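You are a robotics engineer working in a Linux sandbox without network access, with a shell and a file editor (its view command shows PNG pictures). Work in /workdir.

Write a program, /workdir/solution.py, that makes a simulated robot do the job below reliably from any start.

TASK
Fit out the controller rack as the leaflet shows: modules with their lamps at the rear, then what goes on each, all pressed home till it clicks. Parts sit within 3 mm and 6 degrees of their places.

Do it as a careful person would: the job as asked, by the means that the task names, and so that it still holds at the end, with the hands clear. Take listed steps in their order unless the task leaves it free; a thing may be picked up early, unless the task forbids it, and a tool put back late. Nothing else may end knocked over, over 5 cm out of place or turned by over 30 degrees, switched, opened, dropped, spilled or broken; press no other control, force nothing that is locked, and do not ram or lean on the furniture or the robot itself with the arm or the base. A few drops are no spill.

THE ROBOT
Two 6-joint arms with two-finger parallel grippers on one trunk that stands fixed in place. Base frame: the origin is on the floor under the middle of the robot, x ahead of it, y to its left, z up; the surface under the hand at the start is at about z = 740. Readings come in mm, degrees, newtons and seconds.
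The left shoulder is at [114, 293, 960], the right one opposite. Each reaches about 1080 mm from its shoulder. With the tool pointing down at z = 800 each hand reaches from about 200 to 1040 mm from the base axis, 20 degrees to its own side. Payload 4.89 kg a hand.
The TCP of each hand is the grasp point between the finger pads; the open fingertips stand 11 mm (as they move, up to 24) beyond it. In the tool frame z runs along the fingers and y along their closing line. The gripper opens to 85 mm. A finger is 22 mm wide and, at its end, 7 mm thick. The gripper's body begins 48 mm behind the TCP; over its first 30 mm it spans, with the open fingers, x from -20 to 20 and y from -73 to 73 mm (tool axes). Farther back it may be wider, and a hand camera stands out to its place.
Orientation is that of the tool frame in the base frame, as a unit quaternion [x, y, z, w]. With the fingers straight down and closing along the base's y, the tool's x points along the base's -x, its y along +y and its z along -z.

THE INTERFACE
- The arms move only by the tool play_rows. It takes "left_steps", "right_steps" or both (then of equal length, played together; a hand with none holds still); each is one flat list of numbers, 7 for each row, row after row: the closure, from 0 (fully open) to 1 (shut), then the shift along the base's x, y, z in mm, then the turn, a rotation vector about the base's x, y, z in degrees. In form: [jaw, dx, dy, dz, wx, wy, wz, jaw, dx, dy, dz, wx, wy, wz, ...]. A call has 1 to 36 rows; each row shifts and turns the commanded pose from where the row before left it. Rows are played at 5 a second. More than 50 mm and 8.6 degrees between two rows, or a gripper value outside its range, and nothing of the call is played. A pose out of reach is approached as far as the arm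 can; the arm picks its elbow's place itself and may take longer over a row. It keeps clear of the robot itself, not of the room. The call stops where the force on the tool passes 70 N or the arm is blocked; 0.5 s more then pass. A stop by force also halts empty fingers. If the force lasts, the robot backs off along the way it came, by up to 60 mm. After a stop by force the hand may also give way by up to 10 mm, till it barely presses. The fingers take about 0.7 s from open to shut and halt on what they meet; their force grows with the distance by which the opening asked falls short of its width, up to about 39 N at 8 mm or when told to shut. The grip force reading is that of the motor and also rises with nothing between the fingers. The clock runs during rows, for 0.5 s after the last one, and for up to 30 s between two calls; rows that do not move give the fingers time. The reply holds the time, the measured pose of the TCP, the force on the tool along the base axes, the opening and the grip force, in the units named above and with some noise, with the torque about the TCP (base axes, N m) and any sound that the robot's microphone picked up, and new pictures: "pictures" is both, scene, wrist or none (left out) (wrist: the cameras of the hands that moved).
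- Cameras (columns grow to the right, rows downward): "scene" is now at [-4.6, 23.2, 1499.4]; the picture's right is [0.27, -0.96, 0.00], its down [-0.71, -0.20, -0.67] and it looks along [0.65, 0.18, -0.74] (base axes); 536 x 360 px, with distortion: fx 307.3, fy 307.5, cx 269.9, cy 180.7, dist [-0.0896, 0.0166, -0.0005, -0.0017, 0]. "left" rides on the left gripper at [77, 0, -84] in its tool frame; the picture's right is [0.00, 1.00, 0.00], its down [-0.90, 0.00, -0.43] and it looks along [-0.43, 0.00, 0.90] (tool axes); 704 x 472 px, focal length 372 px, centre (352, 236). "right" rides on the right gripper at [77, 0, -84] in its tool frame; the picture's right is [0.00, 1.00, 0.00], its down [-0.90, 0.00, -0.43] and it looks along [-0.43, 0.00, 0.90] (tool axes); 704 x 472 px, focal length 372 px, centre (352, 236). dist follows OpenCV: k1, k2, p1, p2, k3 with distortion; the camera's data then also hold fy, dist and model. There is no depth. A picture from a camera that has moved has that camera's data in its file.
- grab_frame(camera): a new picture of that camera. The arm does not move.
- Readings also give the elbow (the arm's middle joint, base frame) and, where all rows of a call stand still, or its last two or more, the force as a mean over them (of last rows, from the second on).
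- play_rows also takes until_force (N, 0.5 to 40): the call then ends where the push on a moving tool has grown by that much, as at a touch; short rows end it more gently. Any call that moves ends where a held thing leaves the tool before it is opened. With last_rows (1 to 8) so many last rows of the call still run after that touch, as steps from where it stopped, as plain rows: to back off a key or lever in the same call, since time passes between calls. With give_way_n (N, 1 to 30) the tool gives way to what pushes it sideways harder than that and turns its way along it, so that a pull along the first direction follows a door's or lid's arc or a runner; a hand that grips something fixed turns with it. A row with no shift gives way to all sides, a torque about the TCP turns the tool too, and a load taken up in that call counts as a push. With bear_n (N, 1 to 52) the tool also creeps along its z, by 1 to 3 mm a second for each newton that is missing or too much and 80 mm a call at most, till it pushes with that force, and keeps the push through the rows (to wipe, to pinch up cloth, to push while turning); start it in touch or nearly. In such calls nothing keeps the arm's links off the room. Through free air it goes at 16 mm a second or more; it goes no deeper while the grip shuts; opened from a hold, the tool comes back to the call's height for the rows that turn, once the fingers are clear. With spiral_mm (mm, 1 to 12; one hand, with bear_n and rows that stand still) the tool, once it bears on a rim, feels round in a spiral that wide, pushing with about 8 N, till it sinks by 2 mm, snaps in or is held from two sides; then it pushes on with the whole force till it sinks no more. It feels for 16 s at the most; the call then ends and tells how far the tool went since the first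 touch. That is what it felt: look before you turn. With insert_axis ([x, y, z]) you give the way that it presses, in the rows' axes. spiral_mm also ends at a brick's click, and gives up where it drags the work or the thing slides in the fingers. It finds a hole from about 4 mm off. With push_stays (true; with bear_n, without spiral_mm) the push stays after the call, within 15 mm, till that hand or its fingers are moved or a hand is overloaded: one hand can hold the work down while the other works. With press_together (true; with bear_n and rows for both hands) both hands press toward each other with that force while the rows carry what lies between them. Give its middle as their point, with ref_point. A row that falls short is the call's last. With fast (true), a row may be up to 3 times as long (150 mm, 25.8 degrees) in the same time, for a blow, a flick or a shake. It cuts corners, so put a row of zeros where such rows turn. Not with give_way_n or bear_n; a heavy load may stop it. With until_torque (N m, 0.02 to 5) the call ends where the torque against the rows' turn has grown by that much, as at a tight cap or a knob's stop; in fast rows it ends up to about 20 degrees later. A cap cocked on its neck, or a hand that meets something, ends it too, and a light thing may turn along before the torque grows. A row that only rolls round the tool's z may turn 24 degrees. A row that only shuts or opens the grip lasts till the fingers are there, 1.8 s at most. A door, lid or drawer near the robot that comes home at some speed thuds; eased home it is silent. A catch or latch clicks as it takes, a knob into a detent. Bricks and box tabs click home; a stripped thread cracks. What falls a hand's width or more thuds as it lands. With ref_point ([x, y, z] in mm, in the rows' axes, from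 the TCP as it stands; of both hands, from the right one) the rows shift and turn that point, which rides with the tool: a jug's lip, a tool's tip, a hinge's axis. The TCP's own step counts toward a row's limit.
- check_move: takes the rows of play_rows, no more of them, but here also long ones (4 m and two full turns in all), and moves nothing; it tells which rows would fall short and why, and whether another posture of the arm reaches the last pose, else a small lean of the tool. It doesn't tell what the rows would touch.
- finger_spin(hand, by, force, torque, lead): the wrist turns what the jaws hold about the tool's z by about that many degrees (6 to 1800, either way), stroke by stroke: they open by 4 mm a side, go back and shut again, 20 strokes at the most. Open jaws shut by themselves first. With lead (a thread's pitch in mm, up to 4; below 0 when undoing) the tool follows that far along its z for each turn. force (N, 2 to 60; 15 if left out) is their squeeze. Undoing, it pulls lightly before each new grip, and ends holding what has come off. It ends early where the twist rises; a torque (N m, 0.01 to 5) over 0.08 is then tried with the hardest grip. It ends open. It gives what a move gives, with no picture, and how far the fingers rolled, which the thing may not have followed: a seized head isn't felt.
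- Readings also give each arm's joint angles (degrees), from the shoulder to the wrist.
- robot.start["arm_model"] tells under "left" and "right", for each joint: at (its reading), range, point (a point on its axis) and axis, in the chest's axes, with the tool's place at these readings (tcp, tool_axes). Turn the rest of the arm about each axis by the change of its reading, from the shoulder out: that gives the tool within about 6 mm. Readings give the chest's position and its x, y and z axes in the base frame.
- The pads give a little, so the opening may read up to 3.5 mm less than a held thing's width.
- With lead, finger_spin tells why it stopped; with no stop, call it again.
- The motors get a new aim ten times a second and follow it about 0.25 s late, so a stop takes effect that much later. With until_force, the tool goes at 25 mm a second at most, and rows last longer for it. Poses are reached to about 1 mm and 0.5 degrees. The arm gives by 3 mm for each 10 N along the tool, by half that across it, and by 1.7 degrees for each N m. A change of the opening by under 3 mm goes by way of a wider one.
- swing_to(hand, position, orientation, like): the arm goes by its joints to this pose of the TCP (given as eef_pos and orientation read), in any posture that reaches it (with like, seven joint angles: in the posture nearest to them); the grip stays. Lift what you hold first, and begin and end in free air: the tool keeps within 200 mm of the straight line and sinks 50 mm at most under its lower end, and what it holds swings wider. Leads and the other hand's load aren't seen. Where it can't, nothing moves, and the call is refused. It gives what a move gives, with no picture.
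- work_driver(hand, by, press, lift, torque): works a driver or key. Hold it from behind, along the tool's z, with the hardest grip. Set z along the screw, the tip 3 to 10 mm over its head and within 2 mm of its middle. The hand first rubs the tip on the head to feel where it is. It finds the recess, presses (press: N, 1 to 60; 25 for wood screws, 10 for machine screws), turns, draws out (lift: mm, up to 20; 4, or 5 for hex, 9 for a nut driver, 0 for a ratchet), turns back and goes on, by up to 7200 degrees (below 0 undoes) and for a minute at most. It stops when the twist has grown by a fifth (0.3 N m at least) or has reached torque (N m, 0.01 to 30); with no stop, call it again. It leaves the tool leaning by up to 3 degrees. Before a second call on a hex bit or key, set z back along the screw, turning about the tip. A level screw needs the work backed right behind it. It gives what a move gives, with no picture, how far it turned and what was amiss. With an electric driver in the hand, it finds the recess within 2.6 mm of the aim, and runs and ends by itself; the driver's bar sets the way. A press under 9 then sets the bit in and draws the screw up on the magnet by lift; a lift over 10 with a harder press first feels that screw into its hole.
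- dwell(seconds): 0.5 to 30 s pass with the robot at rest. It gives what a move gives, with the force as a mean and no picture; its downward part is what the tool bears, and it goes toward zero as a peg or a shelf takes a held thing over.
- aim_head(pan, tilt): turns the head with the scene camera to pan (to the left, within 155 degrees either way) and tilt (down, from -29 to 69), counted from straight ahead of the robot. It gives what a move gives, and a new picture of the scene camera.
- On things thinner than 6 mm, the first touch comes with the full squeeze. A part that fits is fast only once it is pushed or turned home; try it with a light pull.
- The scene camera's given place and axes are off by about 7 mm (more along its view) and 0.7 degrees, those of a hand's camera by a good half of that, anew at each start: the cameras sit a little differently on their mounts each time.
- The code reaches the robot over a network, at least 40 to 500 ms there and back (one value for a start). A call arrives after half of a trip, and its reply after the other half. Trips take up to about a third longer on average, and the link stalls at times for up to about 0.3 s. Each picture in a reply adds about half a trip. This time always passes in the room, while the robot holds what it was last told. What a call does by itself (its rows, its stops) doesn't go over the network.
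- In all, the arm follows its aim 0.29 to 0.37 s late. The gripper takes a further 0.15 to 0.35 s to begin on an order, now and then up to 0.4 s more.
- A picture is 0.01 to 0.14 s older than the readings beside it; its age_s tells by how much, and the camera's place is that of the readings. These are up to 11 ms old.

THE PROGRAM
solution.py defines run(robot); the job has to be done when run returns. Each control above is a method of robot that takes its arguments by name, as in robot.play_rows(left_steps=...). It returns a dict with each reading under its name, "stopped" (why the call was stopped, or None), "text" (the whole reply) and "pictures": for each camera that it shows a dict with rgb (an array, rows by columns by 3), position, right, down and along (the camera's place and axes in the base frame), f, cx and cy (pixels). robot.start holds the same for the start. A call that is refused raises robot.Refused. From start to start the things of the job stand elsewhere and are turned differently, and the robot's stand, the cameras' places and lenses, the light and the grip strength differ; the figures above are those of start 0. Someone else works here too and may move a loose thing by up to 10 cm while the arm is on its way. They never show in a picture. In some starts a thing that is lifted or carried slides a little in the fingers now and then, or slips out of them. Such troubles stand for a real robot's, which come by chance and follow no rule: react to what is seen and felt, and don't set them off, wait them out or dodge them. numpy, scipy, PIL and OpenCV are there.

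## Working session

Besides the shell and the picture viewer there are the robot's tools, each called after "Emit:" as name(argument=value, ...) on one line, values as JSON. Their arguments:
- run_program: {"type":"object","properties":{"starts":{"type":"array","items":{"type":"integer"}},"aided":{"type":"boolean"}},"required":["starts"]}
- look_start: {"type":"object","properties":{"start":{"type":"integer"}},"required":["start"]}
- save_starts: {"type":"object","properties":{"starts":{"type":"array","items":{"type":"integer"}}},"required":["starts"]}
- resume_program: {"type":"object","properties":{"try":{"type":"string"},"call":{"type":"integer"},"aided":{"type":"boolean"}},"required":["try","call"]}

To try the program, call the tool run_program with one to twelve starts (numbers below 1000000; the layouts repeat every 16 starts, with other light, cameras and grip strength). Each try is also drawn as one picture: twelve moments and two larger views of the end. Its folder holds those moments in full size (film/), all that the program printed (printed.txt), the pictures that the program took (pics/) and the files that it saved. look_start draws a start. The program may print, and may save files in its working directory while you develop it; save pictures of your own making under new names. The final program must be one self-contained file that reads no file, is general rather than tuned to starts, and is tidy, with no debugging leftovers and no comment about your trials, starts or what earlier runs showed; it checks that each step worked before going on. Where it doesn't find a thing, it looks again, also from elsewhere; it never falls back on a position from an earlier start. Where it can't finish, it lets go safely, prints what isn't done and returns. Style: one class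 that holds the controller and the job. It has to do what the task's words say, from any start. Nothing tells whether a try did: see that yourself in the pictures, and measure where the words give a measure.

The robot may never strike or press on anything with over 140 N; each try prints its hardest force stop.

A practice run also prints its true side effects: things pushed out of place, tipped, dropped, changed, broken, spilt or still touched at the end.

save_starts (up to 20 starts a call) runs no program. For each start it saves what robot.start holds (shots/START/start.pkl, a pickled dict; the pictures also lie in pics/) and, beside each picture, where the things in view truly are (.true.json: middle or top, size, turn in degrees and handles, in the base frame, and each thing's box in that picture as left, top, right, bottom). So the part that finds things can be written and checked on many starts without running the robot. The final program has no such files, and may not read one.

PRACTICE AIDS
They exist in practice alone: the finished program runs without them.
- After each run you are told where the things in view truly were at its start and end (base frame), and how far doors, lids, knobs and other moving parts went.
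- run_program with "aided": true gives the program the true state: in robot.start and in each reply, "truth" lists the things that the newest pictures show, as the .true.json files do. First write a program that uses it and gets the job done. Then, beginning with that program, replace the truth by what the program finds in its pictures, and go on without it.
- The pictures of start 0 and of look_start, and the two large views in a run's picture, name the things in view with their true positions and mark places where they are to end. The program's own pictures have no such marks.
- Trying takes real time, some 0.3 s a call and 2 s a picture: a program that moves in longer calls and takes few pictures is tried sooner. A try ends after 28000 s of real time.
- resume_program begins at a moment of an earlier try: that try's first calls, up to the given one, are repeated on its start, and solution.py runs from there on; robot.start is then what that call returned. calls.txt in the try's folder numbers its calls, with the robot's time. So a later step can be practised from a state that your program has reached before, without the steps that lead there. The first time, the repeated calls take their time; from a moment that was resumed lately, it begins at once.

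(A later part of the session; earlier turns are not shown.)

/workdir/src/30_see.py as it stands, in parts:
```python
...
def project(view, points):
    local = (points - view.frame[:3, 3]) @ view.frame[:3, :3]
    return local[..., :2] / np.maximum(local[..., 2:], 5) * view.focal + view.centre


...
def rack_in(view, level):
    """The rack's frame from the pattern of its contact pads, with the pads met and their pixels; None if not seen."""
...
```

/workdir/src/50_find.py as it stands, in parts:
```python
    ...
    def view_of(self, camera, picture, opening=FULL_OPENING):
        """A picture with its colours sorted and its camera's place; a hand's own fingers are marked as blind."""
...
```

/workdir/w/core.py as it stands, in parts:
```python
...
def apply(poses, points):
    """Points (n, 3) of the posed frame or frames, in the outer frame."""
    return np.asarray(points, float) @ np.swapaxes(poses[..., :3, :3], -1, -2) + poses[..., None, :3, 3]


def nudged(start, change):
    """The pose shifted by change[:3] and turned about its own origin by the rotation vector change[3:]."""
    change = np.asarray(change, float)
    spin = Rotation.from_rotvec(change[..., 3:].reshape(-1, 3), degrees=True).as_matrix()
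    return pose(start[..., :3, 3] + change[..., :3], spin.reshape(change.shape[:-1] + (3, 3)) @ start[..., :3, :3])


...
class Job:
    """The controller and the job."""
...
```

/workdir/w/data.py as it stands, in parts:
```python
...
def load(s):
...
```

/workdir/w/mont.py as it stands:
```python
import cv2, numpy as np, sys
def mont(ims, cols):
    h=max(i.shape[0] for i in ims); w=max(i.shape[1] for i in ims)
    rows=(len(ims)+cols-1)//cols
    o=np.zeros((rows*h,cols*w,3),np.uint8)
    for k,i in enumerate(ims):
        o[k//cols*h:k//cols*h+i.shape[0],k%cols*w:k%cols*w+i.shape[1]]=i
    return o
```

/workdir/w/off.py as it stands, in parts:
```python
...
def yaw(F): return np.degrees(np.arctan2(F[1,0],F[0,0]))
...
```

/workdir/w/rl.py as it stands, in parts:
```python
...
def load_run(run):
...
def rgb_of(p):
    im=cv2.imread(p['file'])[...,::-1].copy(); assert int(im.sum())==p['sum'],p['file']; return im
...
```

View /tmp/a.png

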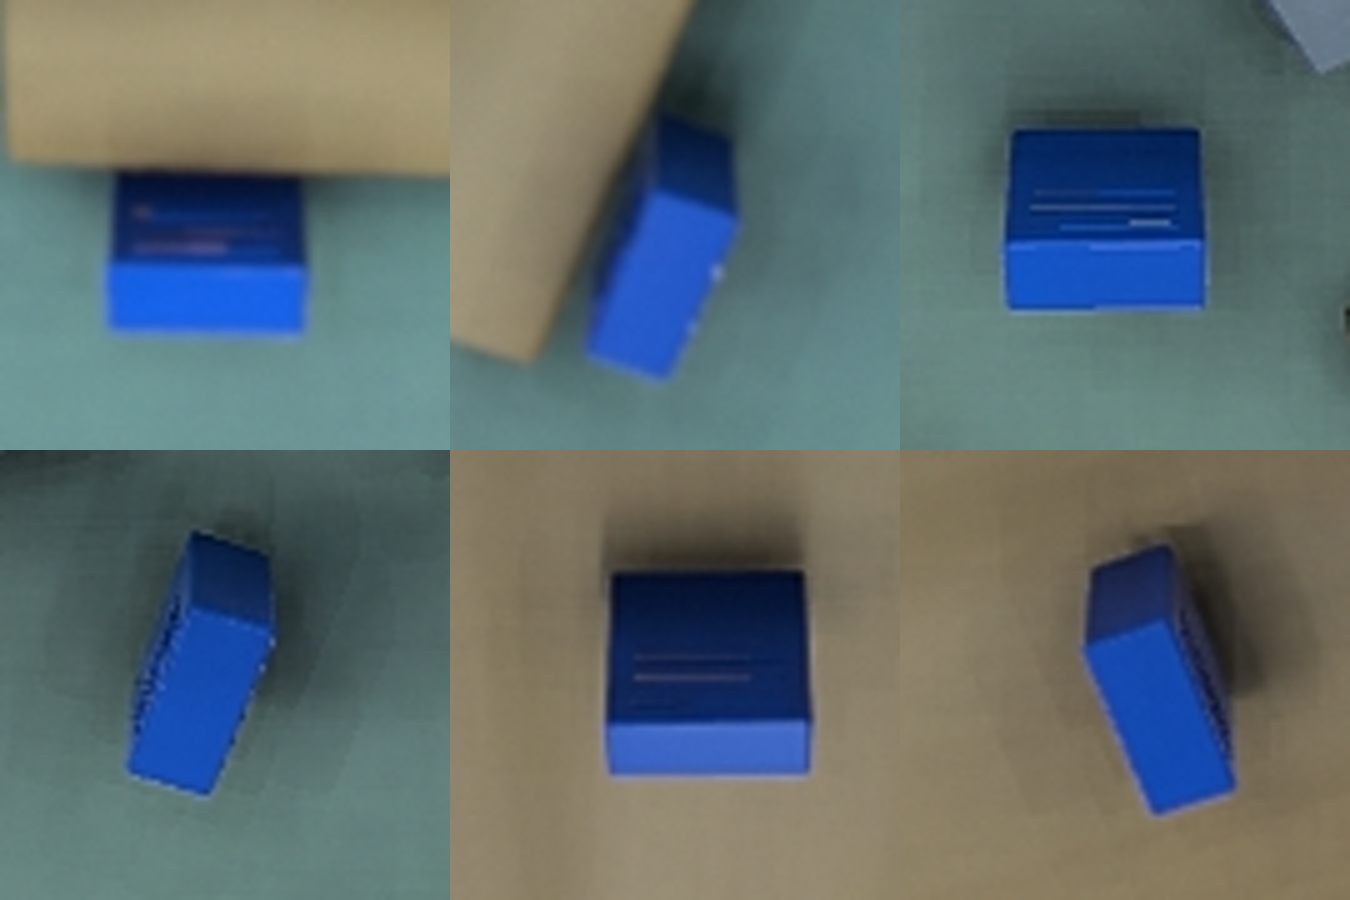

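```bash
cd /workdir/w && cat data.py && cat > t11.py <<'EOF'
from off import *
import rl
def joint(S,prior=(15,15,40,2,2,2,5)):
    start=S[-1][1].rack; hands=sorted({v.camera for v,_ in S})
    def mis(g):
        rack=nudged(start,[*g[:3],0,0,g[3]]); M=dict(zip(hands,g[4:].reshape(-1,7)))
        e=[(g[4:].reshape(-1,7)/prior).ravel()]
        for v,s in S:
            m=M[v.camera]; cam=Record(frame=v.given@nudged(np.eye(4),m[:6]),centre=v.centre,focal=v.given_focal+m[6])
            e.append((project(cam,apply(rack,s.pads))-s.pixels).ravel())
        return np.concatenate(e)
    f=least_squares(mis,np.zeros(4+7*len(hands)),loss='soft_l1',f_scale=.4)
    return nudged(start,[*f.x[:3],0,0,f.x[3]]),np.median(np.abs(f.fun[7*len(hands):])),f.x[4:]
def err(R,c): return np.r_[R[:2,3]-c[:2],R[2,3]-740,yaw(R)+90]
for run in ('009_start0','009_start2','009_start3'):
    D=rl.load_run(run); j=Job(Record(start=D['start'])); c=np.array([t for t in D['start']['truth'] if t['name']=='controller rack'][0]['centre'])
    V=[j.view_of(q['cam'],dict(q,rgb=rl.rgb_of(q))) for q in D['pics'][2:14]]
    S=[(v,rack_in(v,740)) for v in V]; S=[s for s in S if s[1]]
    for name,s in [('R',[s for s in S if s[0].camera=='right']),('L',[s for s in S if s[0].camera=='left']),('J',S)]:
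        R,m,x=joint(s); print(run,name,len(s),err(R,c).round(2),'res %.2f'%m,x.round(1).tolist())
E={k:[] for k in 'RLJ'}
for s in range(16):
    L=load(s); st=pickle.load(open(f'/workdir/shots/{s}/start.pkl','rb')); j=Job(Record(start=st))
    c=np.array([t for e in L['log'] for t in e['truth'] if t['name']=='controller rack'][0]['centre'])
    V=[j.view_of(e['h'],e['pic']) for e in L['log']]; S=[(v,rack_in(v,740)) for v in V]; S=[s for s in S if s[1]]
    for name,s in [('R',[s for s in S if s[0].camera=='right']),('L',[s for s in S if s[0].camera=='left']),('J',S)]:
        E[name].append(err(joint(s)[0],c))
for k,v in E.items(): print(k,np.mean(v,0).round(2),np.std(v,0).round(2),np.abs(v).max(0).round(2))
EOF
OMP_NUM_THREADS=1 python t11.py
```

```text
import pickle, glob, os, numpy as np, cv2
def folder(s):
    return glob.glob(f'/workdir/runs/00[78]_start{s}')[0]
def load(s):
    d=folder(s); L=pickle.load(open(d+'/log.pkl','rb'))
    files=[f for f in sorted(glob.glob(d+'/pics/*.png')) if not os.path.basename(f).startswith('000')]
    assert len(files)==len(L['log']),(len(files),len(L['log']))
    for e,f in zip(L['log'],files):
        rgb=cv2.imread(f)[...,::-1].copy()
        assert int(rgb.sum())==e['sum']
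        e['pic']['rgb']=rgb; e['file']=f
    return L
009_start0 R 6 [ 0.14 -0.31 -0.74 -0.03] res 0.07 [1.3, -1.4, 3.1, 0.0, 0.0, 0.1, -0.1]
009_start0 L 5 [-0.21 -0.45 -0.9   0.35] res 0.10 [2.0, 2.0, 0.5, 0.1, 0.4, -0.2, -1.0]
009_start0 J 11 [-0.06 -0.35 -0.75  0.07] res 0.12 [2.3, 1.6, -0.5, -0.0, 0.3, -0.0, 0.6, 1.3, -1.6, 3.2, -0.0, 0.0, 0.0, -0.3]
009_start2 R 5 [ 0.24 -0.26 -1.26 -0.23] res 0.11 [-3.2, 4.2, -1.0, 0.1, -0.1, 0.4, -1.4]
009_start2 L 6 [ 0.25 -0.72  0.12 -0.  ] res 0.10 [1.5, -1.5, 0.4, -0.0, 0.2, -0.4, 1.4]
009_start2 J 11 [ 0.26 -0.56 -0.23 -0.02] res 0.12 [1.5, -1.8, 1.1, -0.1, 0.2, -0.4, 0.9, -3.3, 4.0, -2.2, -0.0, -0.1, 0.2, -0.9]
009_start3 R 6 [-0.15  0.11 -1.06 -0.01] res 0.13 [0.2, -0.6, -2.2, -0.2, -0.1, 0.1, 1.1]
009_start3 L 6 [-0.07  0.56  0.27 -0.13] res 0.13 [-0.9, -0.8, 5.7, -0.4, -0.7, 0.0, 0.9]
009_start3 J 12 [-0.08  0.34 -0.35 -0.05] res 0.15 [-1.0, -1.3, 6.1, -0.4, -0.7, -0.0, 1.2, 0.2, 0.2, -2.2, -0.1, -0.1, 0.1, 0.2]
R [-0.02  0.08 -1.13 -0.02] [0.31 0.37 0.35 0.13] [0.65 0.96 1.68 0.22]
L [-0.09  0.1  -0.05  0.04] [0.48 0.49 0.35 0.07] [0.94 0.81 0.85 0.18]
J [-0.06  0.08 -0.69  0.12] [0.36 0.42 0.3  0.08] [0.73 0.91 1.26 0.27]
```

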